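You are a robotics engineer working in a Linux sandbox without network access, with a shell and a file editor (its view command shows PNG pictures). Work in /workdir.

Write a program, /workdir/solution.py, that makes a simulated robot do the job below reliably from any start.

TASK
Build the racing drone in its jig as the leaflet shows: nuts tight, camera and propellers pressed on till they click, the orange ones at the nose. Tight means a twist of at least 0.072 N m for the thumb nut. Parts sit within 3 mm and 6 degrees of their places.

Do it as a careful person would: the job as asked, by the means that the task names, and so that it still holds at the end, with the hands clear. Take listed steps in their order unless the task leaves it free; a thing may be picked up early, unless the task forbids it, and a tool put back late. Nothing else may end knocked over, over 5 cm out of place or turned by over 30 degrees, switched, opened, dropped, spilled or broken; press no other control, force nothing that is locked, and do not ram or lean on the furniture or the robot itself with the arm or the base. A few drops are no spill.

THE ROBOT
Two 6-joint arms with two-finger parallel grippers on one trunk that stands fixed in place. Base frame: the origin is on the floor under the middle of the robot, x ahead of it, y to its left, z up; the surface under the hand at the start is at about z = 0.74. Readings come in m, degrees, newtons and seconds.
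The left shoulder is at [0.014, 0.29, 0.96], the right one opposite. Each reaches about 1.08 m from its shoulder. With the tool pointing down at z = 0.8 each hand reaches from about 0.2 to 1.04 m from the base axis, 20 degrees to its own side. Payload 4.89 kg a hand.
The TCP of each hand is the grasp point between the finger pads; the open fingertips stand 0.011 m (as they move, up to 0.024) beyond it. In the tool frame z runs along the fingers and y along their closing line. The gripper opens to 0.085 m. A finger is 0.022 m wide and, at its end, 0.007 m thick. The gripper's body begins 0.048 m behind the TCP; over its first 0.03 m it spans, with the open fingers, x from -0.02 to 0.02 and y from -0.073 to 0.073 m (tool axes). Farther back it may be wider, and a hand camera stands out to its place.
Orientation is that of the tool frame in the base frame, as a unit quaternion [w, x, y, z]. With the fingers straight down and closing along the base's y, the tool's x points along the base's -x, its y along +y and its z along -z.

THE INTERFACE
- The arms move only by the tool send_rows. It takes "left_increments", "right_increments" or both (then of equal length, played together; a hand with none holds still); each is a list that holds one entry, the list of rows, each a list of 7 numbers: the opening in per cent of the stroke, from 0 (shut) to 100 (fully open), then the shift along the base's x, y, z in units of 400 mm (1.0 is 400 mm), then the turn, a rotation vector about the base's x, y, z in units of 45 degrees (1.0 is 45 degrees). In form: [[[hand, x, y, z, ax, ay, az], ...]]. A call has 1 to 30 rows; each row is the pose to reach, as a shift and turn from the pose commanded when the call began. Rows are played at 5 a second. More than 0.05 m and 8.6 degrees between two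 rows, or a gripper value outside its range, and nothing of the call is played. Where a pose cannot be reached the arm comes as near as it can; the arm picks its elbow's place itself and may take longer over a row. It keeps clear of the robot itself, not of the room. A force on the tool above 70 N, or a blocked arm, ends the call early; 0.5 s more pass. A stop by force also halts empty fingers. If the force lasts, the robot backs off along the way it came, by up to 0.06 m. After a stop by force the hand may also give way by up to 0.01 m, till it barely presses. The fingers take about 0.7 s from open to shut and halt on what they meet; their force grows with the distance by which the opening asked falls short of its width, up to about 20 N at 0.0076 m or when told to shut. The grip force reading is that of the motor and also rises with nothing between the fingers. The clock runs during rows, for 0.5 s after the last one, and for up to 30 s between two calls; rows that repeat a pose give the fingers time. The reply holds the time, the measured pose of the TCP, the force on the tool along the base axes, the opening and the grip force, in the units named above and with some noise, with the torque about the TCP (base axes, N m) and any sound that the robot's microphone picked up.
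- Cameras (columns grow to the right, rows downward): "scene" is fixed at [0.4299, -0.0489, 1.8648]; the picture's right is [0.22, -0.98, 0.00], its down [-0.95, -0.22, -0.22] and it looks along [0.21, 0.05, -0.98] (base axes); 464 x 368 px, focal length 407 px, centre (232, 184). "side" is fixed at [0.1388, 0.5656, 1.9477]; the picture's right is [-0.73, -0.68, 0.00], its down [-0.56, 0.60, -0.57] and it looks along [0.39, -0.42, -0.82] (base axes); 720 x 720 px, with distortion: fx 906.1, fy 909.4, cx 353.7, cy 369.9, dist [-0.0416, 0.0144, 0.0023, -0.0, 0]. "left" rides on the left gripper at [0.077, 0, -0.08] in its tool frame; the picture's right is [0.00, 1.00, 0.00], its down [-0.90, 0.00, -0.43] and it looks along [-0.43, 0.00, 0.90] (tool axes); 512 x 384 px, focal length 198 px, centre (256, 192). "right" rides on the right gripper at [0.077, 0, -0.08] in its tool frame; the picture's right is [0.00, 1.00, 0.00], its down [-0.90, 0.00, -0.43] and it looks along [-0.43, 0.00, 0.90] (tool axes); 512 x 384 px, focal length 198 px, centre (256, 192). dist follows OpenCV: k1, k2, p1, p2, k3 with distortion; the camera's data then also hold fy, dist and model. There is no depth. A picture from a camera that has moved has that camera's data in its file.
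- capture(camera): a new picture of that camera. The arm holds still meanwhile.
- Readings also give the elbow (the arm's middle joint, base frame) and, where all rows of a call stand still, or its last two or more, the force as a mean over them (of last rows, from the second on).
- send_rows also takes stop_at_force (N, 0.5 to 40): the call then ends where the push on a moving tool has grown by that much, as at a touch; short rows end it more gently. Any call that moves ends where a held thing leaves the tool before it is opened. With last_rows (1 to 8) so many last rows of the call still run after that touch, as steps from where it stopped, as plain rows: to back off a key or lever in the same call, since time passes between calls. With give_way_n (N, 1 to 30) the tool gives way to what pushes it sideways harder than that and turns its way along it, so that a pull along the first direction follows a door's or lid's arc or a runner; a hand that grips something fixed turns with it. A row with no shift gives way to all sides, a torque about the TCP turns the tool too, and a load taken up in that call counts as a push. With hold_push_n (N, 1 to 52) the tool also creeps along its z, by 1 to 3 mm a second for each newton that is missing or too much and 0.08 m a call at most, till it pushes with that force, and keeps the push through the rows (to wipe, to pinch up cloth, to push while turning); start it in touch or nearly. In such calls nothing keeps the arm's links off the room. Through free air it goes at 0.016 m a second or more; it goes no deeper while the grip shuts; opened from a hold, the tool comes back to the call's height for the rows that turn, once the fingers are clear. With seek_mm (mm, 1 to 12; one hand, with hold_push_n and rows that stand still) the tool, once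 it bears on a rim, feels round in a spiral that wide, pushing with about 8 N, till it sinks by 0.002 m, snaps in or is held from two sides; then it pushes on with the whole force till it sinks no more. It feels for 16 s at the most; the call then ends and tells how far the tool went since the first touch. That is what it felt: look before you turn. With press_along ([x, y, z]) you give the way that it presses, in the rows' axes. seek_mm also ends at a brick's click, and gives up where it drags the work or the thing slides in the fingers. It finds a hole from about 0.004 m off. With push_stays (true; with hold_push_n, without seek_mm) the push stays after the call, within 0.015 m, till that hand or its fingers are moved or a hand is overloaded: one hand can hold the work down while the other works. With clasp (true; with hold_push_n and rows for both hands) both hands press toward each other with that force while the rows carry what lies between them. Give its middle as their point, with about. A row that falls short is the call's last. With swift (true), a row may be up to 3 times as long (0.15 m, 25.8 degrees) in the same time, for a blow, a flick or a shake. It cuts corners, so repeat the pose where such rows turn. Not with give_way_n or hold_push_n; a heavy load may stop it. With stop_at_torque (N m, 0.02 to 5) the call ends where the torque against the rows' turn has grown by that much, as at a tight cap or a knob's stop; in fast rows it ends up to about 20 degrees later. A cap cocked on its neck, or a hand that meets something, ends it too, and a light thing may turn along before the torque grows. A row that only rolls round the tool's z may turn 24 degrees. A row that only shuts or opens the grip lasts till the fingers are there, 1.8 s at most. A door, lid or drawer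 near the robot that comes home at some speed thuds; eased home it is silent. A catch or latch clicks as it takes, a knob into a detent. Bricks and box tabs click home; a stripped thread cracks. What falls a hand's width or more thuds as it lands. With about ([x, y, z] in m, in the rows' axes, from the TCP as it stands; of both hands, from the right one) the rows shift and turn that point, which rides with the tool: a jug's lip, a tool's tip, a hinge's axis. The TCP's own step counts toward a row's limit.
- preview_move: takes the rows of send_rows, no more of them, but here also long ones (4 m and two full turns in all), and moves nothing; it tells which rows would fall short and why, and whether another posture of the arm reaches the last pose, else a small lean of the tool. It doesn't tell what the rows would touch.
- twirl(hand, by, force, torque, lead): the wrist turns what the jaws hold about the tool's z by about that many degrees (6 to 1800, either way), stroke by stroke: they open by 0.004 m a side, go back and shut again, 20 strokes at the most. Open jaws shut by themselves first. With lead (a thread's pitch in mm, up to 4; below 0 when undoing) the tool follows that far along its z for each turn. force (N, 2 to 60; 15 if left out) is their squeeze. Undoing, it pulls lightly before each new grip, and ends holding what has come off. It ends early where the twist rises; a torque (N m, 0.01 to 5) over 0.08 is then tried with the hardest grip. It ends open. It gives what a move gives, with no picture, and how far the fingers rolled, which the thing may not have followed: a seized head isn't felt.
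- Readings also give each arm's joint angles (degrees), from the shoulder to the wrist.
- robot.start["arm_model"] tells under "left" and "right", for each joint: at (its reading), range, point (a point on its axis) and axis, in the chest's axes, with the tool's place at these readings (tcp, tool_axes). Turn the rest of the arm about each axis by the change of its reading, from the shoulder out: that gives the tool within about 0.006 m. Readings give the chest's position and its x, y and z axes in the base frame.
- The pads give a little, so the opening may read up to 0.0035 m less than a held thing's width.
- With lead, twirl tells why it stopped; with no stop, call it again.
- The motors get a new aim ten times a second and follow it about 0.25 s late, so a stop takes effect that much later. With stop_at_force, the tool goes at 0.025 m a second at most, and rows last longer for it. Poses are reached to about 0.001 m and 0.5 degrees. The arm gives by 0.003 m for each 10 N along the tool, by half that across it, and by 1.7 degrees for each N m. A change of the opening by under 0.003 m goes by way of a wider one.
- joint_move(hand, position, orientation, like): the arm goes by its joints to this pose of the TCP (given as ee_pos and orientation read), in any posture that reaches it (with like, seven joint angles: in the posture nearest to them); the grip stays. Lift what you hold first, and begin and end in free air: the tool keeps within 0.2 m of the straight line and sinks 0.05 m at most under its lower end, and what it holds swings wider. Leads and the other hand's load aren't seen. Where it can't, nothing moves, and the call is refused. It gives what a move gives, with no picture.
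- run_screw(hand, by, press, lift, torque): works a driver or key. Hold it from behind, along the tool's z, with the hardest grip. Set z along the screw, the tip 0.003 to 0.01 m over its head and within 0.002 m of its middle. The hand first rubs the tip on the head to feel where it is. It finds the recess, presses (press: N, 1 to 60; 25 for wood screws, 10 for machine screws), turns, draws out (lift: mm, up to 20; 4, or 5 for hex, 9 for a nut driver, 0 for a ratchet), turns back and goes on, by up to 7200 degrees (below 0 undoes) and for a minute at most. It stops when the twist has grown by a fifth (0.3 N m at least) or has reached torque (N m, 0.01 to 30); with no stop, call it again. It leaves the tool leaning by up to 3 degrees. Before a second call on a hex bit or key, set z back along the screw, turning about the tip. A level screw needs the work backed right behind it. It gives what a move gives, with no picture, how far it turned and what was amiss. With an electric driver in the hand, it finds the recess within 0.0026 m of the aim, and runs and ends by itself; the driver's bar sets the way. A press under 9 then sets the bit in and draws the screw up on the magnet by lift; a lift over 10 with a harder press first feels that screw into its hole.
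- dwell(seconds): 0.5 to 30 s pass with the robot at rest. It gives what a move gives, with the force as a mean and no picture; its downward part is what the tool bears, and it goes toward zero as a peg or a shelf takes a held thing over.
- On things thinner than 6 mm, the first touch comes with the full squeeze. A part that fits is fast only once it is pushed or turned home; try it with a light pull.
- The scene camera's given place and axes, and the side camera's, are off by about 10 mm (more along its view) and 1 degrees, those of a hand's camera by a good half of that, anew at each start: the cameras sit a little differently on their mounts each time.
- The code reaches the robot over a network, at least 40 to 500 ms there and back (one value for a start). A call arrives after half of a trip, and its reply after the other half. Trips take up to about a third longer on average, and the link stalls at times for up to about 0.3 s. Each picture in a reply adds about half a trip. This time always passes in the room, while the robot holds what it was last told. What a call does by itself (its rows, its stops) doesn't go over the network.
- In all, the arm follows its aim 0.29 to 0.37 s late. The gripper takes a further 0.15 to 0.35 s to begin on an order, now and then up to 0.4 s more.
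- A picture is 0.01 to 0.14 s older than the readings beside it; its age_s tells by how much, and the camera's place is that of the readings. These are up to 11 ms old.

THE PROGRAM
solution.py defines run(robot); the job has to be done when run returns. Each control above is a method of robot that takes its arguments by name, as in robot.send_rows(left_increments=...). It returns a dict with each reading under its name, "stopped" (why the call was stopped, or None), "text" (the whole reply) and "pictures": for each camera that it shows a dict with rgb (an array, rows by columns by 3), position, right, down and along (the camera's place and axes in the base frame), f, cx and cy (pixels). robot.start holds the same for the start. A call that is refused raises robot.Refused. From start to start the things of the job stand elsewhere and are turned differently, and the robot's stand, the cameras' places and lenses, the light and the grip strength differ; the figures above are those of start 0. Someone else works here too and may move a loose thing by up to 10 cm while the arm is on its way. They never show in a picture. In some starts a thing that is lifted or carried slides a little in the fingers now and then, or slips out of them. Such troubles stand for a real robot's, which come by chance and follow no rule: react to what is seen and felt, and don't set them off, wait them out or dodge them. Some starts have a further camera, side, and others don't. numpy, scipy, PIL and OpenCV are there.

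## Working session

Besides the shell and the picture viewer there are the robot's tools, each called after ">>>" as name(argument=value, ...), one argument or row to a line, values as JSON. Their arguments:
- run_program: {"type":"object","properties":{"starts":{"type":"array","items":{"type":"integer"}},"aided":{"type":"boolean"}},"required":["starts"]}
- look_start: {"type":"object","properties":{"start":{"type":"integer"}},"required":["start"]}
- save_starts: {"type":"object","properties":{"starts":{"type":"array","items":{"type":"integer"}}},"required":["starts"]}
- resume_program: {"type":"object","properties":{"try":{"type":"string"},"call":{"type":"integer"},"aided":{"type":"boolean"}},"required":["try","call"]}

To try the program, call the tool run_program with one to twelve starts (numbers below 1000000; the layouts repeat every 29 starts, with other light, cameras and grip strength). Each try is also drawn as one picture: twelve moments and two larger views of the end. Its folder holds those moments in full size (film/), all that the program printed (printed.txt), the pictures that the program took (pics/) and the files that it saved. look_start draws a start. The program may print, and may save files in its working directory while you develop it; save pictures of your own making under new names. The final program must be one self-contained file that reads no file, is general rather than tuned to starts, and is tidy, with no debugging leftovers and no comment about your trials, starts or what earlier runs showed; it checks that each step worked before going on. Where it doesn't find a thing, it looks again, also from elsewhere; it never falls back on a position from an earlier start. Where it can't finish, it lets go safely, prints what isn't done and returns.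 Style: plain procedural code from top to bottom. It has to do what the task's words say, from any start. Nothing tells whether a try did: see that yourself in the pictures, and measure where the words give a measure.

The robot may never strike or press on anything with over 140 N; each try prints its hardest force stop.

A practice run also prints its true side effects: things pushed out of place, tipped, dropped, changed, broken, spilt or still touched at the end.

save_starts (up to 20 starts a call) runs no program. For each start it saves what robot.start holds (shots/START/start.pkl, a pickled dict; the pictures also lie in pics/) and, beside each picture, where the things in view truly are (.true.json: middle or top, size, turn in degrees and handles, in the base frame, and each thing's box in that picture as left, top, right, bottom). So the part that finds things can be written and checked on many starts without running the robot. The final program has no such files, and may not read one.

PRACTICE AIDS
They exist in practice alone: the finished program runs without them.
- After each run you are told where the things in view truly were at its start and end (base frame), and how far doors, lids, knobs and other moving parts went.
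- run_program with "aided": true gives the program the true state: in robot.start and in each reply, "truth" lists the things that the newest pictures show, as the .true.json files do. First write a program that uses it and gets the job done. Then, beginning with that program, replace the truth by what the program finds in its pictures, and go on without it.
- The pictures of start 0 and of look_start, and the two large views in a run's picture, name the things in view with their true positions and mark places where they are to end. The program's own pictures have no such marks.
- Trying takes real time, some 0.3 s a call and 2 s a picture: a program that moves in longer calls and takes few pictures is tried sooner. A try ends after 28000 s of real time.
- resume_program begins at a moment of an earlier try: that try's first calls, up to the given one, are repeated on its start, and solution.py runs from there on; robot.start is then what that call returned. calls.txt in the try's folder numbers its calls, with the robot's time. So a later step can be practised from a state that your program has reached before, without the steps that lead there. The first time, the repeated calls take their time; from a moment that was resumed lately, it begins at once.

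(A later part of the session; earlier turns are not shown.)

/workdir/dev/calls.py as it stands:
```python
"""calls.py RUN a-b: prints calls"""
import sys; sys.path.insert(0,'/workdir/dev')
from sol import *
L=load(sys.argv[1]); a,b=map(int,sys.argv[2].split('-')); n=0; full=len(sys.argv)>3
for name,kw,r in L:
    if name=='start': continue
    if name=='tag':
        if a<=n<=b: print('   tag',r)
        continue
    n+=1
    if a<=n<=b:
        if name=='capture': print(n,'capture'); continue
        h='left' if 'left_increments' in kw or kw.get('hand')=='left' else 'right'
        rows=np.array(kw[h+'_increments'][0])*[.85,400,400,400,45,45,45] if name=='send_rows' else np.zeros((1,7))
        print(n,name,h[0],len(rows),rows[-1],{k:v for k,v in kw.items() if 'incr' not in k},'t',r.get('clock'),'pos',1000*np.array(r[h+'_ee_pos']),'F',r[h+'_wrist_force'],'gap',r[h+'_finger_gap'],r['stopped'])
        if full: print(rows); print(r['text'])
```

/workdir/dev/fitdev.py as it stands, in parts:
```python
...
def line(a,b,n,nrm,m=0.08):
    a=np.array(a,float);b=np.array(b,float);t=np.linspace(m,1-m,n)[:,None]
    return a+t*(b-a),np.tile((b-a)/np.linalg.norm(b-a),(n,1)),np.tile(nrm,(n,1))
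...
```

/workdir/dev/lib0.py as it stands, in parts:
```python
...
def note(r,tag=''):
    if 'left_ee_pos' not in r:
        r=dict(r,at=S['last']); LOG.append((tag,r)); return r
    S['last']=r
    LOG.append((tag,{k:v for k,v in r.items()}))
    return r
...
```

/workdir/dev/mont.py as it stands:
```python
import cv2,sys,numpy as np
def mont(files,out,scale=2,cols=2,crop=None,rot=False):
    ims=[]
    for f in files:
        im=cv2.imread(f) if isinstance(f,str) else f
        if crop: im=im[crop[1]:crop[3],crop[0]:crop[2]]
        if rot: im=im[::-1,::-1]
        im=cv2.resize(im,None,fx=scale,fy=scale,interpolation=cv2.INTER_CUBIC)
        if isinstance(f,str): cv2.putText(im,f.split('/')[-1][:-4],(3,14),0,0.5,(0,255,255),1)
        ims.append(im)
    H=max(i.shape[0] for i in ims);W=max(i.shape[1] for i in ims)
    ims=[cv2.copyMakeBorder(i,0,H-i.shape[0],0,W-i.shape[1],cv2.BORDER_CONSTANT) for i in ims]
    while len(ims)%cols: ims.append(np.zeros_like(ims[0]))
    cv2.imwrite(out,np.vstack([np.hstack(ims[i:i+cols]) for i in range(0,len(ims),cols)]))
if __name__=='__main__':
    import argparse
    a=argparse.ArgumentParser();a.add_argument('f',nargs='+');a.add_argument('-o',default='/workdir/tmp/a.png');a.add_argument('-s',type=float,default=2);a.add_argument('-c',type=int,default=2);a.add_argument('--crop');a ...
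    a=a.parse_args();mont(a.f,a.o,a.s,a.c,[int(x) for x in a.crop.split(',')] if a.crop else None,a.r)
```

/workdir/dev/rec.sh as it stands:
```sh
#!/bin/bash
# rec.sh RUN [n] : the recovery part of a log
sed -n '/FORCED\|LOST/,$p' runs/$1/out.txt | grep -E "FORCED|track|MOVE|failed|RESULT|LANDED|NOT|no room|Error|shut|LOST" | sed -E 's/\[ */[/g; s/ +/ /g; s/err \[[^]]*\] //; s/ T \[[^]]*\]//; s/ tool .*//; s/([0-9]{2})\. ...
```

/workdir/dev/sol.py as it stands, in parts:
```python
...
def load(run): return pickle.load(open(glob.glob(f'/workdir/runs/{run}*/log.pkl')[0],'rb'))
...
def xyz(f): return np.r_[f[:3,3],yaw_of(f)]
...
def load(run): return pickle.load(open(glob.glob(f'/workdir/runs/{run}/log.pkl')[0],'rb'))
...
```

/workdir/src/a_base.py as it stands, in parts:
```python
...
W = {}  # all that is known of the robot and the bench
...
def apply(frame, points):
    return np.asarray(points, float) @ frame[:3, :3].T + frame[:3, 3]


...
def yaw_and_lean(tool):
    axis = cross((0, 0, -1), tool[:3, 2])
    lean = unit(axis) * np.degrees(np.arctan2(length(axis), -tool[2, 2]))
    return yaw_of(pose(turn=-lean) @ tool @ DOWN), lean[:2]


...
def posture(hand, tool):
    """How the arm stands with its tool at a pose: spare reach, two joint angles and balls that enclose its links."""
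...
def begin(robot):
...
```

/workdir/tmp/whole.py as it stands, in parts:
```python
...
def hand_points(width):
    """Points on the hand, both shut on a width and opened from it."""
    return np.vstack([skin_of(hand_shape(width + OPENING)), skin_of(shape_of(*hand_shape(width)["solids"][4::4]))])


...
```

```bash
cd /workdir; python3 dev/calls.py 025_start2 186-198 | cut -c1-260; tail -8 runs/025_start2/out.txt | cut -c1-200
```

```text
186 send_rows l 22 [  24.   -140.39 -474.52 -179.74   76.47   20.44 -132.07] {} t 366.5 pos [300.  -71.9 876.6] F [0.6, 0.0, -0.8] gap 0.0246 None
187 send_rows l 2 [24.  0.  0.  0. -0.  0.  0.] {} t 367.9 pos [300.1 -71.7 876.8] F [-0.4, -0.1, 0.4] gap 0.0246 None
   tag A teal propeller
188 capture
189 send_rows l 8 [  24.     54.3  -121.01  -87.84   21.      1.56  -13.21] {} t 369.6 pos [300.1 -71.7 876.8] F [-0.8, 0.5, -0.7] gap 0.0246 None
   tag B teal propeller
190 capture
191 send_rows l 5 [ 24.    93.31 -98.3  -97.84  21.01   1.55 -13.28] {} t 371.4 pos [301.  -72.9 876.7] F [-0.6, 0.2, -0.3] gap 0.0246 None
192 send_rows l 22 [ 24.    46.2  -48.55 -56.87  10.02   0.66  -6.77] {'stop_at_force': 4} t 372.5 pos [301.  -72.8 876.7] F [0.1, 0.3, -0.9] gap 0.0246 None
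193 send_rows l 22 [ 24.    46.2  -48.55 -56.87  10.46   0.9   -6.04] {'stop_at_force': 4} t 373.6 pos [301.  -72.8 876.7] F [1.1, -0.6, -0.8] gap 0.0246 None
194 send_rows l 2 [24.  0.  0.  0. -0. -0.  0.] {'stop_at_force': 4} t 375.0 pos [301.  -72.8 876.7] F [0.5, -0.3, -0.1] gap 0.0246 None
  rival [  0 180] [2.01] [90 90] [0.85]
  examine teal propeller [0.89 0.89] [ 408.06 -161.23  756.6     0.  ] 0.9 moved [0.06 0.77 0.  ] raw 0.0
  rival [  0 180] [2.] [0 0] [1.7]
  rival [  0 180] [2.] [90 90] [0.97]
  examine teal propeller [0.95 0.95] [ 408.46 -161.2   756.6     0.  ] 0.93 moved [0.41 0.03 0.  ] raw 0.3
  examine teal propeller [0.44 0.44] [ 408.27 -161.28  756.6     0.  ] 0.41 moved [-0.19 -0.08  0.  ] raw 0.0
  examine teal propeller [0.43 0.49] [ 408.34 -161.19  756.6     0.  ] 0.42 moved [0.07 0.08 0.  ] raw -5.2
Not done: all after the first 5 parts, as a move was refused: row 1 steps farther than a row can; nothing movedTraceback (most recent call last):
  File "/workdir/dev/calls.py", line 15, in <module>
    print(n,name,h[0],len(rows),rows[-1],{k:v for k,v in kw.items() if 'incr' not in k},'t',r.get('clock'),'pos',1000*np.array(r[h+'_ee_pos']),'F',r[h+'_wrist_force'],'gap',r[h+'_finger_gap'],r['stopped'])
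                                                                                                                               ~^^^^^^^^^^^^^
KeyError: 'left_ee_pos'
```

```bash
cd /workdir; dev/rec.sh 025_start6 200 | tail -n +46 | cut -c1-130; for s in 8 5; do echo "== $s"; dev/rec.sh 025_start$s 60 | cut -c1-130; done
```

```text
MOVE standoff left aside 221 [435 1.21 745 -3.36] [0 90]
 #346 t=637 r=3 grip failed: F [-0.4 -1.6 0.7] gap 21 stopped in row 5 (left hand): FORCE
 track 355 standoff 3 [-166 -19 5.82] -> [-166 -19 5.82] (0, 90) tilt 90 score 0.89 met 0.89 False False
MOVE standoff left aside 249 [465 -0.5 745 176] [0 90]
 no room
MOVE standoff left aside 247 [464 -0.05 745 176] [0 90]
 no room
MOVE standoff left aside 247 [465 -0. 745 176] [0 90]
 no room
MOVE standoff left aside 247 [464 0.05 745 176] [0 90]
 no room
MOVE standoff left aside 247 [464 -0.3 745 175 ] [0 90]
 no room
MOVE standoff left aside 247 [464 -0.27 745 176] [0 90]
 no room
MOVE standoff left aside 247 [464 -0.04 745 176] [0 90]
MOVE arm left aside 70 [294 27 755 -0. ] [90 90]
 no room
MOVE standoff right aside 80 [435 0.19 745 -0.43] [0 90]
MOVE arm left aside 2 [292 18 755 5.75] [90 90]
 no room
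MOVE standoff right aside 74 [435 1.39 745 -4.26] [0 90]
 #444 t=792 r=2 grip failed: F [0.1 -0.4 2.3] gap 21 stopped in row 5 (right hand): FORCE
 track 452 standoff 3 [-167 -19 5.82] -> [-166 -19 5.82] (0, 90) tilt 90 score 0.87 met 0.89 False False
MOVE standoff left aside 110 [435 1.75 745 -4.42] [0 90]
 #464 t=831 r=2 grip failed: F [-0.9 -0.2 0.8] gap 20 stopped in row 5 (left hand): FORCE
 track 473 standoff 3 [-166 -19 5.82] -> [-166 -19 5.82] (0, 90) tilt 90 score 0.90 met 0.91 False False
MOVE arm right final 11 [590 -68 740 -141] [0 0]
 #480 t=864 r=2 shut: F [-0.1 -0.1 -0.4] gap 16.2
 #484 t=870 r=4 NOT ON: F [1. -0.3 -0.3] gap 16.2
RESULT 3h arm False 492
Not done: 3h failed
== 8
FORCED travel speed controller [-53 80 111 ] 157
 #157 t=273 r=3 LOST: F [0.2 0.4 -0.3] gap 48.9
 track 168 speed controller 3 [-39 57 90 ] -> [-41 25 15] (0, 180) tilt 152 score -0.02 met 0.31 True True
NO MOVE []
 track 233 speed controller 3 [-198 408 289 ] -> [-120 497 98] (0, 180) tilt 128 score -0.12 met 0.24 True True
RESULT 4t speed controller False 273
MOVE flight controller left final 25 [521 99 740 -127] [0 0]
MOVE nut left aside 94 [550 98 739 5. ] [0 0]
MOVE flight controller left aside 89 [524 106 749 97] [0 180]
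MOVE flight controller left aside 80 [522 119 772 -90 ] [0 180]
MOVE flight controller left aside 89 [520 103 768 0. ] [0 180]
 #304 t=529 r=3 shut: F [0.5 0.3 -0.1] gap 42.0
 #304 t=529 r=3 grip failed: F [0.5 0.3 -0.1] gap 42.0
 track 313 flight controller 3 [-95 187 14] -> [-98 187 11] (0, 180) tilt 170 score 0.21 met 0.21 True True
MOVE flight controller left aside 123 [521 107 759 -90 ] [0 180]
MOVE flight controller left aside 88 [514 113 749 180 ] [0 180]
 #332 t=578 r=2 shut: F [0.3 -0.4 -0.2] gap 42.1
 #332 t=578 r=2 grip failed: F [0.3 -0.4 -0.2] gap 42.1
 track 341 flight controller 3 [-94 194 16] -> [-99 186 4.52] (0, 180) tilt 180 score 0.10 met 0.10 False False
MOVE flight controller left aside 126 [522 114 760 -82] [0 180]
MOVE flight controller left aside 90 [517 126 782 0. ] [0 180]
MOVE flight controller right aside 95 [521 104 777 0. ] [0 180]
NO MOVE []
 track 370 flight controller 3 [-99 186 4.52] -> [-99 187 4.52] (0, 180) tilt 180 score 0.11 met 0.11 False False
MOVE flight controller left aside 3 [517 106 749 90 ] [0 180]
 #380 t=659 r=2 grip failed: F [0. -0.7 0.3] gap 46 stopped in row 4 (left hand): FORCE
 track 389 flight controller 3 [-100 188 10] -> [-100 186 4.52] (0, 180) tilt 180 score 0.17 met 0.17 False False
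MOVE flight controller left aside 14 [516 108 755 165] [0 180]
MOVE flight controller left aside 89 [525 107 749 0. ] [0 180]
MOVE flight controller left aside 80 [517 125 780 0. ] [0 180]
MOVE flight controller left aside 89 [518 105 768 0. ] [0 180]
 #419 t=724 r=2 shut: F [0.2 -0.5 -0.1] gap 42.0
 #419 t=724 r=2 grip failed: F [0.2 -0.5 -0.1] gap 42.0
 track 428 flight controller 3 [-94 188 18 ] -> [-100 188 4.52] (0, 180) tilt 180 score 0.14 met 0.14 False False
MOVE flight controller left aside 123 [522 109 763 180 ] [0 180]
 #438 t=757 r=3 grip failed: F [0.1 -0.4 0.2] gap 47 stopped in row 2 (left hand): FORCE
 track 447 flight controller 3 [-106 183 4.52] -> [-100 187 4.52] (0, 180) tilt 180 score 0.11 met 0.11 False False
MOVE flight controller left aside 158 [510 103 749 -172] [0 180]
 #457 t=791 r=2 grip failed: F [-0.2 0.3 0.6] gap 47 stopped in row 6 (left hand): FORCE
 track 466 flight controller 3 [-103 191 8.18] -> [-101 188 10] (0, 180) tilt 169 score 0.18 met 0.18 True True
RESULT 5t flight controller False 466
MOVE camera left final 9 [880 189 740 96 ] [0 0]
 #475 t=823 r=1 shut: F [-0.3 0.8 0.6] gap 19.1
FORCED travel camera [-26 20 122 ] 478
 #478 t=828 r=3 LOST: F [0.5 0.2 -1.4] gap 24.8
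 track 490 camera 3 [-1.69 34 16 ] -> [-8.64 33 40] (0, 0) tilt 27 score 0.50 met 0.59 True True
MOVE camera left aside 75 [601 -49 770 -158] [0 0]
 #495 t=867 r=2 shut: F [-0.1 -0.8 0.3] gap 19.0
MOVE camera left final 11 [456 -32 740 -150 ] [0 0]
MOVE camera left final 4 [457 -31 740 29 ] [0 0]
 #512 t=892 r=1 shut: F [0.5 -0.4 0.3] gap 18.8
RESULT 6t camera True 526
Not done: 4t failed; 5t failed; 0 1 2 3 4t 5t 6t
== 5
FORCED travel top plate [-56 -97 114 ] 217
 #217 t=415 r=3 LOST: F [0.6 0.4 0.6] gap 45.9
 track 227 top plate 3 [-84 -142 4.55] -> [-83 -140 7.18] (0, 0) tilt 7 score 0.75 met 0.75 True True
MOVE orange propeller right aside 2 [583 -274 740 106] [0 0]
MOVE top plate right aside 18 [533 -170 744 -6.3 ] [0 0]
 #235 t=454 r=1 shut: F [0.3 -0.7 -0.3] gap 39.9
MOVE top plate right final 0 [420 -66 740 0.] [0 0]
 #250 t=480 r=1 shut: F [0.2 -0.6 -0.4] gap 40.2
RESULT 11t top plate True 260
MOVE nut right final 11 [725 -381 739 0. ] [0 0]
 #267 t=511 r=2 shut: F [-0.3 -0.5 0.3] gap 13.9
FORCED travel nut [33 33 113 ] 270
 #270 t=516 r=5 LOST: F [-0.4 0.6 0.1] gap 19.7
 track 280 nut 3 [55 -33 15] -> [52 -26 29] (0, 90) tilt 70 score 0.41 met 0.41 True True
MOVE nut right final 11 [697 -434 739 5. ] [0 0]
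 #289 t=561 r=2 shut: F [0.3 1.1 -0.3] gap 13.8
RESULT 12t nut True 311
```

```bash
cd /workdir; python3 - <<'EOF'
import sys; sys.path.insert(0,'dev')
from sol import *
L=[e for e in load('025_start2') if e[0] not in('tag','start')]
for n in (186,187,189,191,192,194):
    print(n,[l[:300] for l in L[n-1][2]['text'].split('\n') if not l.startswith(('left_','right_','chest','clock'))], L[n-1][2]['left_joint angles'])
print(L[194][1]['left_increments'][0][0])
EOF
cat dev/pics.py | head -30
```

```text
186 ['left hand out of reach, approached as far as the arm can: row 19 (row 19: the arm would meet the other arm; short by 0.009 m and 3.0 degrees)', "left joints allow a turn about the tool's z of: [120.0, -220.0]"] [69.3, 29.0, 0.0, 106.9, 124.3, 139.7, -52.0]
187 ["left joints allow a turn about the tool's z of: [120.0, -220.0]"] [69.3, 28.9, 0.0, 107.0, 124.5, 139.7, -52.1]
189 ['left hand out of reach, approached as far as the arm can: row 1 (row 1: the arm would meet the other arm; short by 0.033 m and 6.0 degrees)', "left joints allow a turn about the tool's z of: [120.0, -220.0]"] [69.3, 28.9, 0.0, 107.0, 124.5, 139.7, -52.1]
191 ['left hand out of reach, approached as far as the arm can: row 1 (row 1: the arm would meet the other arm; short by 0.032 m and 5.0 degrees)', "left joints allow a turn about the tool's z of: [120.0, -220.0]"] [69.3, 29.1, 0.0, 106.9, 124.6, 140.0, -52.7]
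192 ['left hand out of reach, approached as far as the arm can: row 1 (row 1: the arm would meet the other arm; short by 0.004 m and 1.0 degrees)', "left joints allow a turn about the tool's z of: [120.0, -220.0]"] [69.3, 29.1, 0.0, 106.9, 124.6, 140.0, -52.6]
194 ["left joints allow a turn about the tool's z of: [120.0, -220.0]"] [69.3, 29.1, 0.0, 106.9, 124.6, 140.0, -52.6]
[28.235294117647058, 0.23102327121856192, -0.24300150694972994, -0.2768527928150831, 0.4751060881670871, 0.04899480894372927, -0.3015208724818254]
"""pics.py RUN n1 n2 ... : montage of captures with call number in given ranges (a-b) or tag match; crop=x0,y0,x1,y1 z=zoom"""
import sys; sys.path.insert(0,'/workdir/dev')
from sol import *
run=sys.argv[1]; sel=[a for a in sys.argv[2:] if '=' not in a]; o=dict(a.split('=') for a in sys.argv[2:] if '=' in a)
ims=[]
for r in run.split(','):
  L=load(r); n=0; t=''
  for name,kw,rep in L:
    if name=='start': continue
    if name=='tag': t=rep; continue
    n+=1
    if name=='capture':
        ok=any((int(s.split('-')[0])<=n<=int(s.split('-')[-1])) if s[0].isdigit() else t.startswith(s) for s in sel)
        if ok:
            im=np.ascontiguousarray(rep['pictures'][kw['camera']]['rgb'][:,:,::-1])
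            if 'crop' in o: x0,y0,x1,y1=map(int,o['crop'].split(',')); im=im[y0:y1,x0:x1]
            z=float(o.get('z',1)); im=cv2.resize(im,None,fx=z,fy=z,interpolation=cv2.INTER_CUBIC)
            cv2.putText(im,f'{r[-2:]} {n} {t}',(3,14),0,0.45,(0,255,255),1); ims.append(im)
        t=''
c=int(o.get('c',3))
while len(ims)%c: ims.append(ims[0]*0)
cv2.imwrite('/workdir/tmp/p.png',np.vstack([np.hstack(ims[i:i+c]) for i in range(0,len(ims),c)])); print(len(ims))
```

View /workdir/runs/025_start6/film.png

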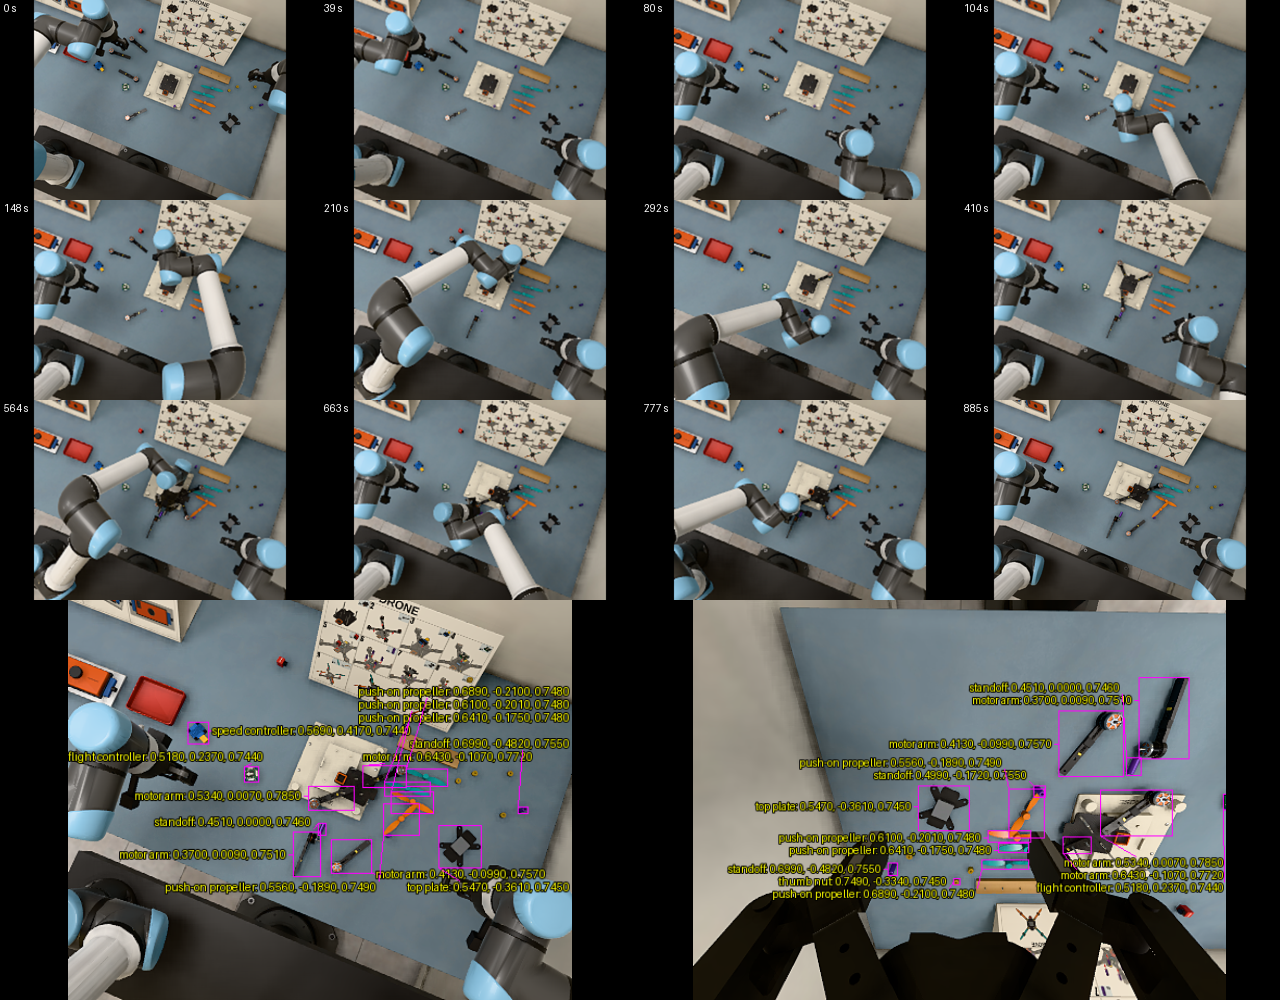

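```bash
cd /workdir; python3 dev/pics.py 025_start6 216-256 z=0.8 c=4; python3 dev/calls.py 025_start6 224-236 | cut -c1-200 | grep -v tag;  python3 dev/calls.py 025_start6 248-256 | cut -c1-170 | grep -v tag; grep -B8 "RESULT 2t" runs/025_start6/out.txt | cut -c1-150
```

```text
12
224 send_rows r 6 [ 85.   -21.61 -76.58  26.67  -0.4   -3.39 -43.32] {} t 412.0 pos [ 420.5 -329.1 1029.8] F [0.0, 0.0, 0.8] gap 0.0849 None
225 send_rows l 12 [  25.     98.86 -310.51 -177.55    0.      0.     28.4 ] {} t 415.2 pos [519.8  19.6 852.1] F [0.6, -0.6, -0.9] gap 0.0253 None
226 send_rows l 22 [ 25.   0.   0. -79.   0.   0.   0.] {'stop_at_force': 4} t 420.4 pos [519.3  18.  773.2] F [0.2, 0.2, -0.9] gap 0.0253 None
227 send_rows l 4 [25.  0.  0.  0.  0.  0.  0.] {} t 421.9 pos [519.3  17.9 773.3] F [-0.2, 0.4, 0.8] gap 0.0253 None
228 send_rows l 4 [25.   -0.31  1.11  0.1  -0.08 -0.02  0.03] {} t 423.5 pos [519.1  18.6 774.4] F [-0.2, 0.0, 0.2] gap 0.0253 None
229 send_rows l 4 [25.   -0.17  0.62 -0.67  0.   -0.    0.01] {} t 425.1 pos [518.6  19.7 772.7] F [0.0, -0.1, -0.1] gap 0.0253 None
230 send_rows l 4 [ 0.  0.  0.  0.  0.  0. -0.] {} t 427.1 pos [518.6  19.7 772.8] F [-0.7, 0.0, 0.4] gap 0.0158 None
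231 capture
232 send_rows l 10 [ 0.  0.  0. 50.  0.  0. -0.] {} t 430.1 pos [518.7  19.  823.5] F [-0.4, -0.8, -0.5] gap 0.0158 None
233 send_rows l 10 [   0.   -108.04 -124.48  -40.45    0.      0.      1.6 ] {} t 432.9 pos [ 410.8 -105.6  782.9] F [-0.5, -0.2, -0.4] gap 0.0158 None
234 capture
235 send_rows l 13 [  0.    0.    0.  -23.9   0.    0.   -0. ] {'stop_at_force': 2.5} t 435.1 pos [ 410.4 -104.7  772.1] F [1.1, -0.1, -0.2] gap 0.0158 stopped in row 6 (left hand): the force on the t
236 send_rows l 4 [24.8  0.   0.   0.  -0.  -0.  -0. ] {} t 437.4 pos [ 410.5 -104.8  772.1] F [-0.8, -0.8, 0.4] gap 0.0249 None
248 send_rows r 2 [ 0.  0.  0. 10.  0.  0. -0.] {} t 455.8 pos [ 409.9 -104.7  775.6] F [-0.6, -0.3, -1.3] gap 0.016 None
249 send_rows r 10 [  0.   148.01  64.86  72.25   0.     0.    14.4 ] {} t 458.6 pos [558.5 -38.9 848.5] F [0.0, -0.4, -0.6] gap 0.016 None
250 capture
251 send_rows r 4 [ 0.  0.  0. -5.  0.  0. -0.] {} t 460.4 pos [557.9 -39.5 842.6] F [0.6, 0.2, -1.0] gap 0.016 None
252 send_rows r 22 [  0.    0.    0.  -49.7   0.    0.    0. ] {'stop_at_force': 3.0} t 465.6 pos [557.8 -39.  793.9] F [0.7, 0.3, 0.0] gap 0.016 None
253 send_rows r 7 [ 0.  0.  0. -6. -0.  0. -0.] {'stop_at_force': 3.0} t 467.4 pos [558.4 -39.6 791. ] F [-0.9, 0.2, 1.2] gap 0.016 stopped in row 5 (right hand): the for
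254 send_rows r 4 [25.  0.  0.  0.  0.  0.  0.] {} t 469.4 pos [558.4 -39.6 791. ] F [0.7, 0.5, 0.3] gap 0.0248 None
255 send_rows r 5 [25.  0.  0. 40. -0.  0. -0.] {} t 471.2 pos [559.  -39.1 831.7] F [0.1, 0.4, 0.1] gap 0.0248 None
256 capture
  rival [0 0] [1.72 1.53] [-90  90] [0.88 0.17]
  examine arm [0.71 0.71] [ 481.27  -61.51  740.   -149.12] 0.79 moved [-0.06  0.25  0.  ] raw 0.8
  #246 t=454.3 r=1 shut: err [-0.33 -0.6   0.55] F [0.5 0.  0.4] T [0.04, -0.04, 0.02] gap 16.0
  load False [0.57 0.17 0.2 ] [ 0.53 -0.07 -0.05] 0.87 px 1.04
  load True [-0.23  0.08  0.56] [ 0.07 -0.04 -0.13] 0.57 px 0.24
  #251 t=460.4 r=2 settled: err [-0.14 -0.26 -0.3 ] F [ 0.6  0.2 -1. ] T [0.02, -0.01, -0.02] gap 16.0
  #253 t=467.4 r=2 touch 0.1 side [ 0.36 -0.36]: err [0. 0. 0.] F [-0.9  0.2  1.2] T [0.06, -0.01, 0.01] gap 16.0 stopped in row 5 (right hand): FORCE
  seated [ 0.37  0.73  0.   -0.23] 0.59 0.51
RESULT 2t arm True 256
```

View /workdir/tmp/p.png

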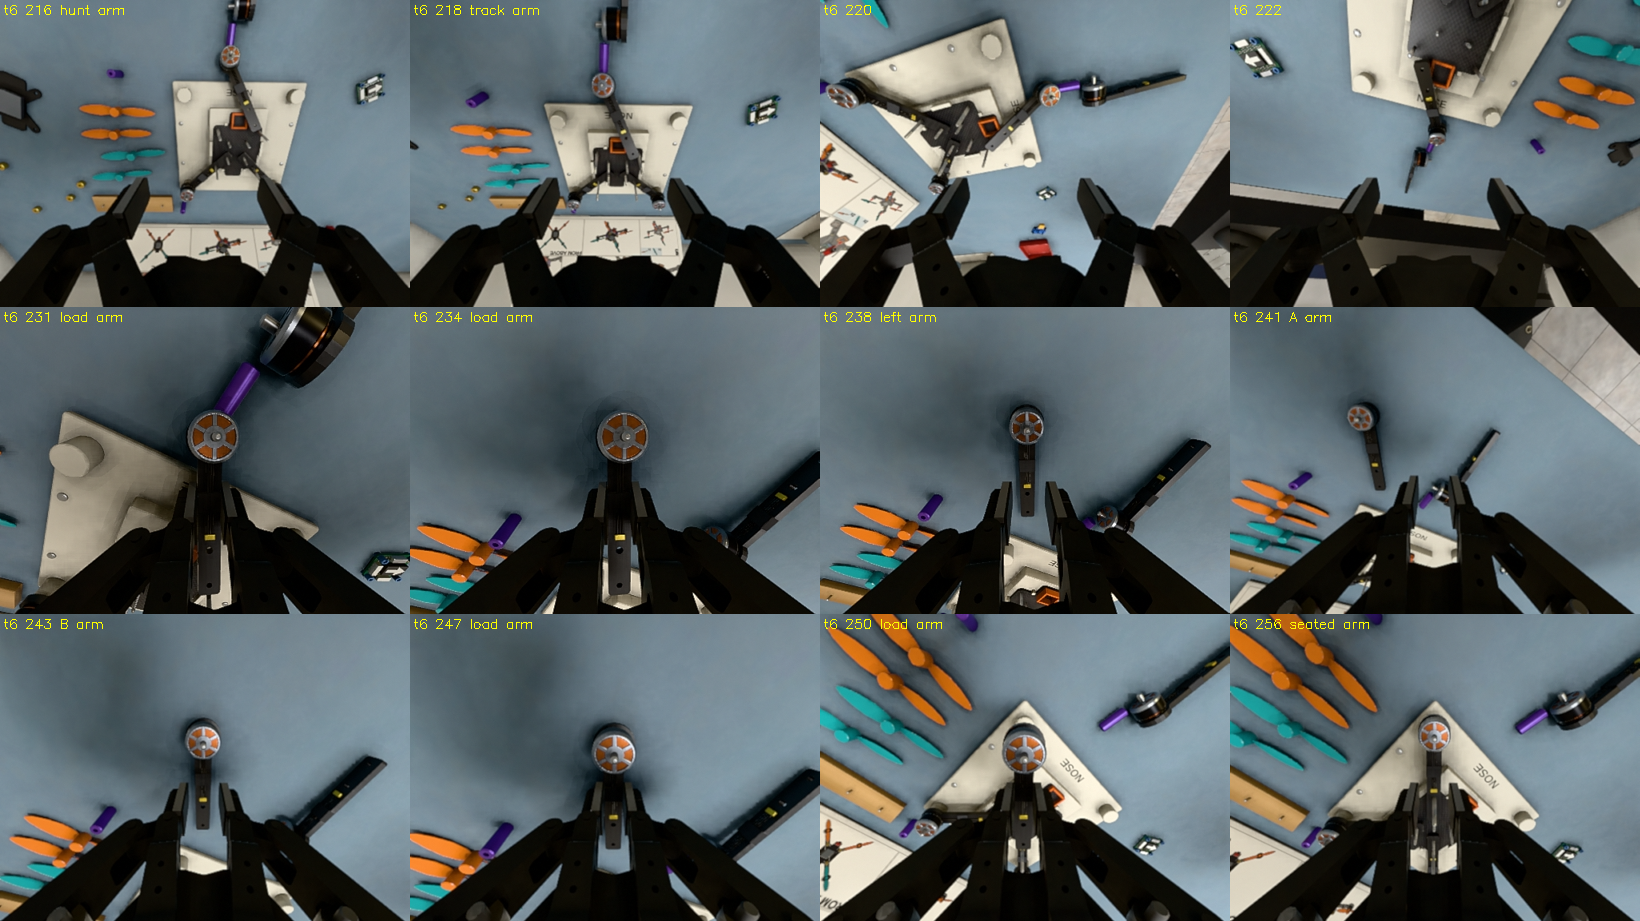

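```bash
cd /workdir; python3 dev/pics.py 025_start6 96-102 257-296 z=0.7 c=4; python3 dev/calls.py 025_start6 257-288 | sed -E 's/\[ */[/g; s/ +/ /g' | cut -c1-160 | grep -v "tag\|capture"; python3 - <<'EOF'
import sys; sys.path.insert(0,'dev')
from sol import *
L=[e for e in load('025_start6') if e[0] not in('tag','start')]
for n in range(257,310):
    t=[l[:200] for l in L[n-1][2]['text'].split('\n') if not l.startswith(('left_','right_','chest','clock')) and 'joints allow' not in l and L[n-1][0]!='capture']
    if t: print(n,t)
EOF
```

```text
16
257 send_rows r 7 [85. -77.11 61.76 1.42 -0.06 0.22 -15.03] {} t 474.3 pos [479.6 22. 833. ] F [0.1, -0.7, 0.5] gap 0.085 None
259 send_rows r 8 [85. -35.58 -24.82 9.9 15. -25.98 -0. ] {} t 477.1 pos [445.5 -1.7 842.3] F [-0.3, 0.6, -0.3] gap 0.085 None
261 send_rows r 14 [21. 74.61 -82.33 10.24 -17.61 77.03 -28.72] {} t 481.1 pos [519.6 -85.3 853. ] F [-1.0, 0.5, -0.5] gap 0.021 None
263 send_rows r 7 [21. -21.72 81.46 -60.8 0. 0. -1.08] {} t 483.6 pos [498.6 -1. 791.9] F [-0.8, 0.1, -0.5] gap 0.021 None
265 send_rows r 1 [21. -28.47 2.66 -10. -0. -0. 0. ] {} t 485.2 pos [471. 0.3 783.6] F [1.7, -0.9, 3.3] gap 0.021 None
266 send_rows r 6 [21. 0. 0. -16. -0. -0. -0.] {'stop_at_force': 4} t 486.7 pos [470.1 0.6 774.2] F [-0.8, -0.7, 0.6] gap 0.021 stopped in row 4 (right hand): t
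267 send_rows r 4 [21. 0. 0. 0. 0. -0. -0.] {} t 488.2 pos [470.2 0.6 774.4] F [-0.5, -0.8, 1.2] gap 0.021 None
268 send_rows r 5 [21. 0. 0. 40. -0. -0. -0.] {} t 490.0 pos [469.5 -0.8 814.1] F [-0.2, -0.4, 0.8] gap 0.021 None
269 send_rows r 12 [85. -23.25 0.4 85.32 -2.8 -63.06 4.62] {} t 493.2 pos [446. -0.1 898.4] F [-0.3, 0.9, 0.0] gap 0.0854 None
271 send_rows r 13 [85. 2.39 -3.11 0. 0. 0. 75. ] {} t 496.9 pos [449.1 -3.6 899.5] F [0.6, 0.5, 0.3] gap 0.0854 None
273 send_rows r 19 [85. 3.94 3.94 0. -0. 0. 120. ] {} t 501.8 pos [452.3 0.7 900.4] F [0.2, 0.8, 0.1] gap 0.0854 None
275 send_rows r 10 [85. -40.46 20.14 -67.1 -2.01 -15.26 -44.74] {} t 507.2 pos [411.4 21.1 832. ] F [0.1, -0.4, 0.1] gap 0.0854 None
277 send_rows r 8 [85. 43.16 -24.48 9.9 15. 25.98 -0. ] {} t 510.0 pos [455.1 -2.6 843.1] F [0.4, 0.3, 0.6] gap 0.0854 None
279 send_rows r 22 [85. -34.17 -311.9 181.96 -39.62 9.13 -138.19] {} t 515.6 pos [421.4 -316.9 1023.8] F [-0.3, 0.2, 0.5] gap 0.0854 None
280 send_rows r 1 [85. -1.71 -15.59 5.71 -0.79 -1.19 -7.14] {} t 516.7 pos [419.6 -331.6 1029.9] F [0.4, 0.1, -0.1] gap 0.0854 None
281 send_rows l 11 [21. 113.07 -256.51 -176.63 1.97 48.09 -4.48] {} t 519.7 pos [530.6 73. 853.7] F [-0.2, 0.1, -0.6] gap 0.0212 None
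283 send_rows l 7 [21. -32.05 -77.04 -60.8 0. 0. 0.94] {} t 522.6 pos [499.2 -4. 794.7] F [-3.2, -0.9, 8.2] gap 0.0218 None
285 send_rows l 1 [21. -28.94 1.55 -10. 0. -0. -0.52] {} t 524.0 pos [472.1 -1.2 780.4] F [1.2, -0.3, 1.6] gap 0.0211 None
286 send_rows l 6 [21. 0. 0. -16. -0. 0. -0.] {'stop_at_force': 4} t 525.4 pos [471.5 -1.4 774.5] F [-1.1, -0.1, 1.3] gap 0.0217 stopped in row 4 (left hand): t
287 send_rows l 4 [21. 0. 0. 0. -0. 0. 0.] {} t 527.0 pos [470.5 -2. 774.8] F [0.3, 0.6, 1.0] gap 0.0209 None
288 send_rows l 5 [21. 0. 0. 40. -0. -0. -0.] {} t 528.8 pos [469.8 -1.2 815.3] F [0.3, -0.2, 0.4] gap 0.0209 None
266 ["stopped in row 4 (right hand): the force on the tool changed by as much as was asked; the commanded pose now lies on the row's line, as far along as the tool got"]
286 ["stopped in row 4 (left hand): the force on the tool changed by as much as was asked; the commanded pose now lies on the row's line, as far along as the tool got"]
306 ["stopped in row 4 (left hand): the force on the tool changed by as much as was asked; the commanded pose now lies on the row's line, as far along as the tool got"]
```

View /workdir/tmp/p.png

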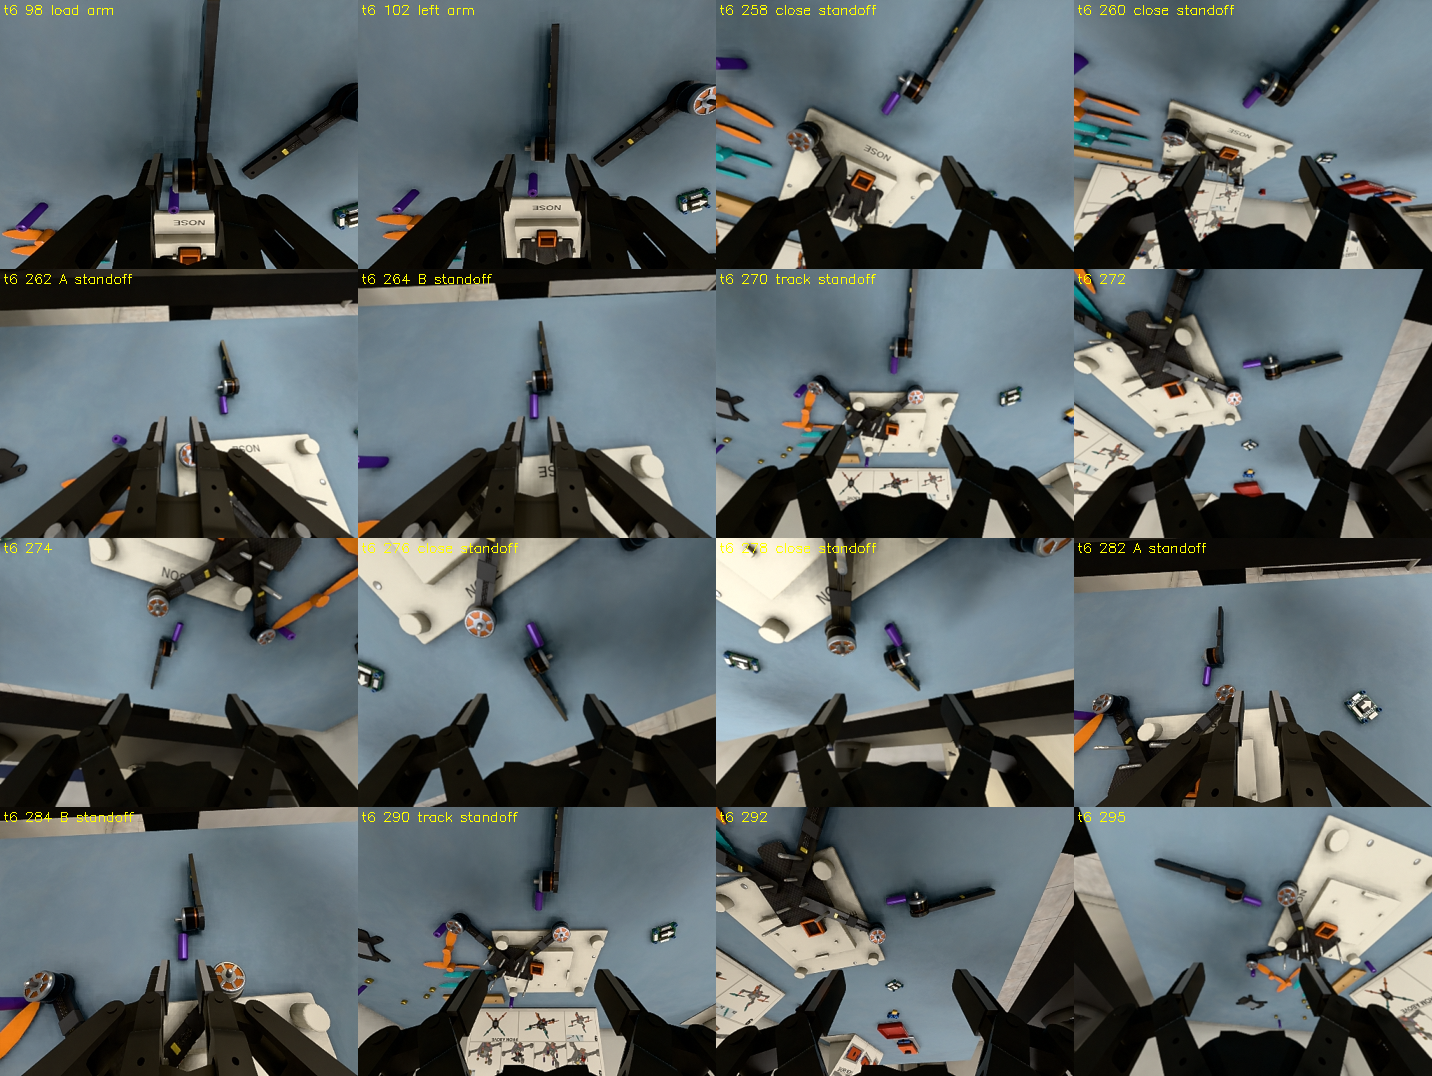

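```bash
cd /workdir; python3 - <<'EOF'
import sys; sys.path.insert(0,'dev')
from sol import *
L0=load('025_start6'); L=[e for e in L0 if e[0] not in('tag','start')]
for n in (258,260,262,264,270):
    print(n,[(np.rint(1000*np.array(t['centre'])).tolist(),t.get('tilt')) for t in L[n-1][2]['truth'] if 'arm' in t['name'] or 'frame' in t['name']])
begin(types.SimpleNamespace(start=L0[0][2])); W.update(pickle.load(open('runs/025_start6/ck256.pkl','rb')))
print(xyz(W['jig']))
note(L[258][2]); a=W['tool']['right']; note(L[260][2]); b=W['tool']['right']
print(L[258][2]['right_joint angles'],L[260][2]['right_joint angles'],L[260][2]['right_elbow'])
for t in line('right',a,b):
    p=apply(t,hand_points(30)); s=posture('right',t); print(p[p[:,2].argmin()].round(), s['balls'][1:4].round().tolist())
EOF
```

```text
258 [([671.0, -34.0, 782.0], 0), ([371.0, 9.0, 751.0], 94), ([562.0, -36.0, 782.0], 0), ([672.0, 74.0, 782.0], 0)]
260 [([671.0, -34.0, 782.0], 0), ([371.0, 9.0, 751.0], 94), ([562.0, -36.0, 782.0], 0), ([672.0, 74.0, 782.0], 0)]
262 [([671.0, -34.0, 782.0], 0), ([371.0, 9.0, 751.0], 94), ([562.0, -36.0, 782.0], 0), ([672.0, 74.0, 782.0], 0)]
264 [([671.0, -34.0, 782.0], 0), ([371.0, 9.0, 751.0], 94), ([562.0, -36.0, 782.0], 0), ([672.0, 74.0, 782.0], 0)]
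270 [([523.0, -104.0, 767.0], 10), ([371.0, 9.0, 751.0], 94), ([524.0, 2.0, 782.0], 17), ([634.0, -111.0, 772.0], 17)]
[616.86  20.15 740.     0.27]
[34.7, 23.2, 0.0, 129.3, 182.1, 92.4, 3.8] [15.8, 42.8, 0.0, 75.4, 71.7, 75.0, 13.4] [0.3371, -0.3339, 1.2719]
[461. -28. 816.] [[374.0, -239.0, 1025.0], [288.0, -119.0, 1021.0], [368.0, -70.0, 1084.0]]
[464. -36. 816.] [[397.0, -245.0, 1045.0], [316.0, -122.0, 1042.0], [403.0, -74.0, 1094.0]]
[466. -44. 817.] [[422.0, -249.0, 1063.0], [346.0, -123.0, 1061.0], [440.0, -78.0, 1100.0]]
[468. -52. 818.] [[449.0, -253.0, 1078.0], [378.0, -124.0, 1077.0], [477.0, -81.0, 1104.0]]
[492. -54. 819.] [[478.0, -255.0, 1089.0], [411.0, -124.0, 1090.0], [515.0, -84.0, 1103.0]]
[494. -63. 819.] [[509.0, -256.0, 1098.0], [446.0, -123.0, 1100.0], [552.0, -87.0, 1099.0]]
[497. -71. 819.] [[541.0, -257.0, 1103.0], [482.0, -123.0, 1106.0], [587.0, -89.0, 1091.0]]
[499. -80. 821.] [[574.0, -258.0, 1104.0], [518.0, -122.0, 1108.0], [622.0, -92.0, 1080.0]]
[502. -89. 823.] [[608.0, -259.0, 1102.0], [555.0, -121.0, 1107.0], [655.0, -95.0, 1065.0]]
[505. -98. 826.] [[641.0, -259.0, 1096.0], [591.0, -120.0, 1102.0], [686.0, -97.0, 1048.0]]
[ 508. -106.  829.] [[674.0, -259.0, 1086.0], [627.0, -120.0, 1094.0], [715.0, -100.0, 1027.0]]
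```

```bash
cd /workdir; python3 - <<'EOF'
import sys; sys.path.insert(0,'dev')
from sol import *
L0=load('025_start6'); L=[e for e in L0 if e[0] not in('tag','start')]
begin(types.SimpleNamespace(start=L0[0][2])); W.update(pickle.load(open('runs/025_start6/ck256.pkl','rb')))
for n in (263,265,266,267,268,283,285,286,305,306,326,346,444,464):
    name,kw,r=L[n-1]
    if name!='send_rows': continue
    h='left' if 'left_increments' in kw else 'right'; note(r)
    print(n,h,W['tool'][h][:3,3],np.r_[yaw_and_lean(W['tool'][h])].round(),r[h+'_wrist_force'],r[h+'_torque'],r.get('heard'))
EOF
ls runs/025_start6/film | head -20
```

```text
263 right [498.6  -1.  791.9] [-5.  4. 48.] [-0.8, 0.1, -0.5] [0.05, 0.02, 0.0] None
265 right [471.    0.3 783.6] [-5.  4. 47.] [1.7, -0.9, 3.3] [-0.02, -0.25, -0.15] None
266 right [470.1   0.6 774.2] [-5.  4. 48.] [-0.8, -0.7, 0.6] [0.01, 0.0, 0.02] None
267 right [470.2   0.6 774.4] [-5.  4. 48.] [-0.5, -0.8, 1.2] [0.05, -0.04, -0.02] None
268 right [469.5  -0.8 814.1] [-5.  4. 48.] [-0.2, -0.4, 0.8] [-0.05, -0.02, 0.0] None
283 left [499.2  -4.  794.7] [-4.  3. 47.] [-3.2, -0.9, 8.2] [-0.17, -0.37, -0.12] None
285 left [472.1  -1.2 780.4] [-4.  3. 48.] [1.2, -0.3, 1.6] [0.02, -0.01, 0.0] None
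286 left [471.5  -1.4 774.5] [-4.  3. 48.] [-1.1, -0.1, 1.3] [0.02, -0.04, 0.01] None
305 left [469.4  -0.8 783.2] [-4.  4. 48.] [1.0, -0.8, 0.7] [0.02, -0.04, -0.05] None
306 left [470.5  -1.5 773.8] [-4.  4. 48.] [-0.7, 0.1, 2.4] [-0.05, -0.13, 0.0] None
326 left [469.7   0.8 768.5] [-4.  3. 48.] [0.3, 0.3, 0.8] [0.04, -0.03, -0.01] None
346 left [470.9  -0.6 770. ] [-4.  3. 48.] [-0.4, -1.6, 0.7] [0.04, 0.0, 0.01] None
444 right [465.5  -1.1 768.5] [-4.  4. 48.] [0.1, -0.4, 2.3] [0.02, 0.0, -0.04] None
464 left [463.3  -0.  769.6] [-4.  3. 48.] [-0.9, -0.2, 0.8] [0.0, -0.02, -0.01] None
00_0s.png
01_39s.png
02_80s.png
03_104s.png
04_148s.png
05_210s.png
06_292s.png
07_410s.png
08_564s.png
09_663s.png
10_777s.png
11_885s.png
```

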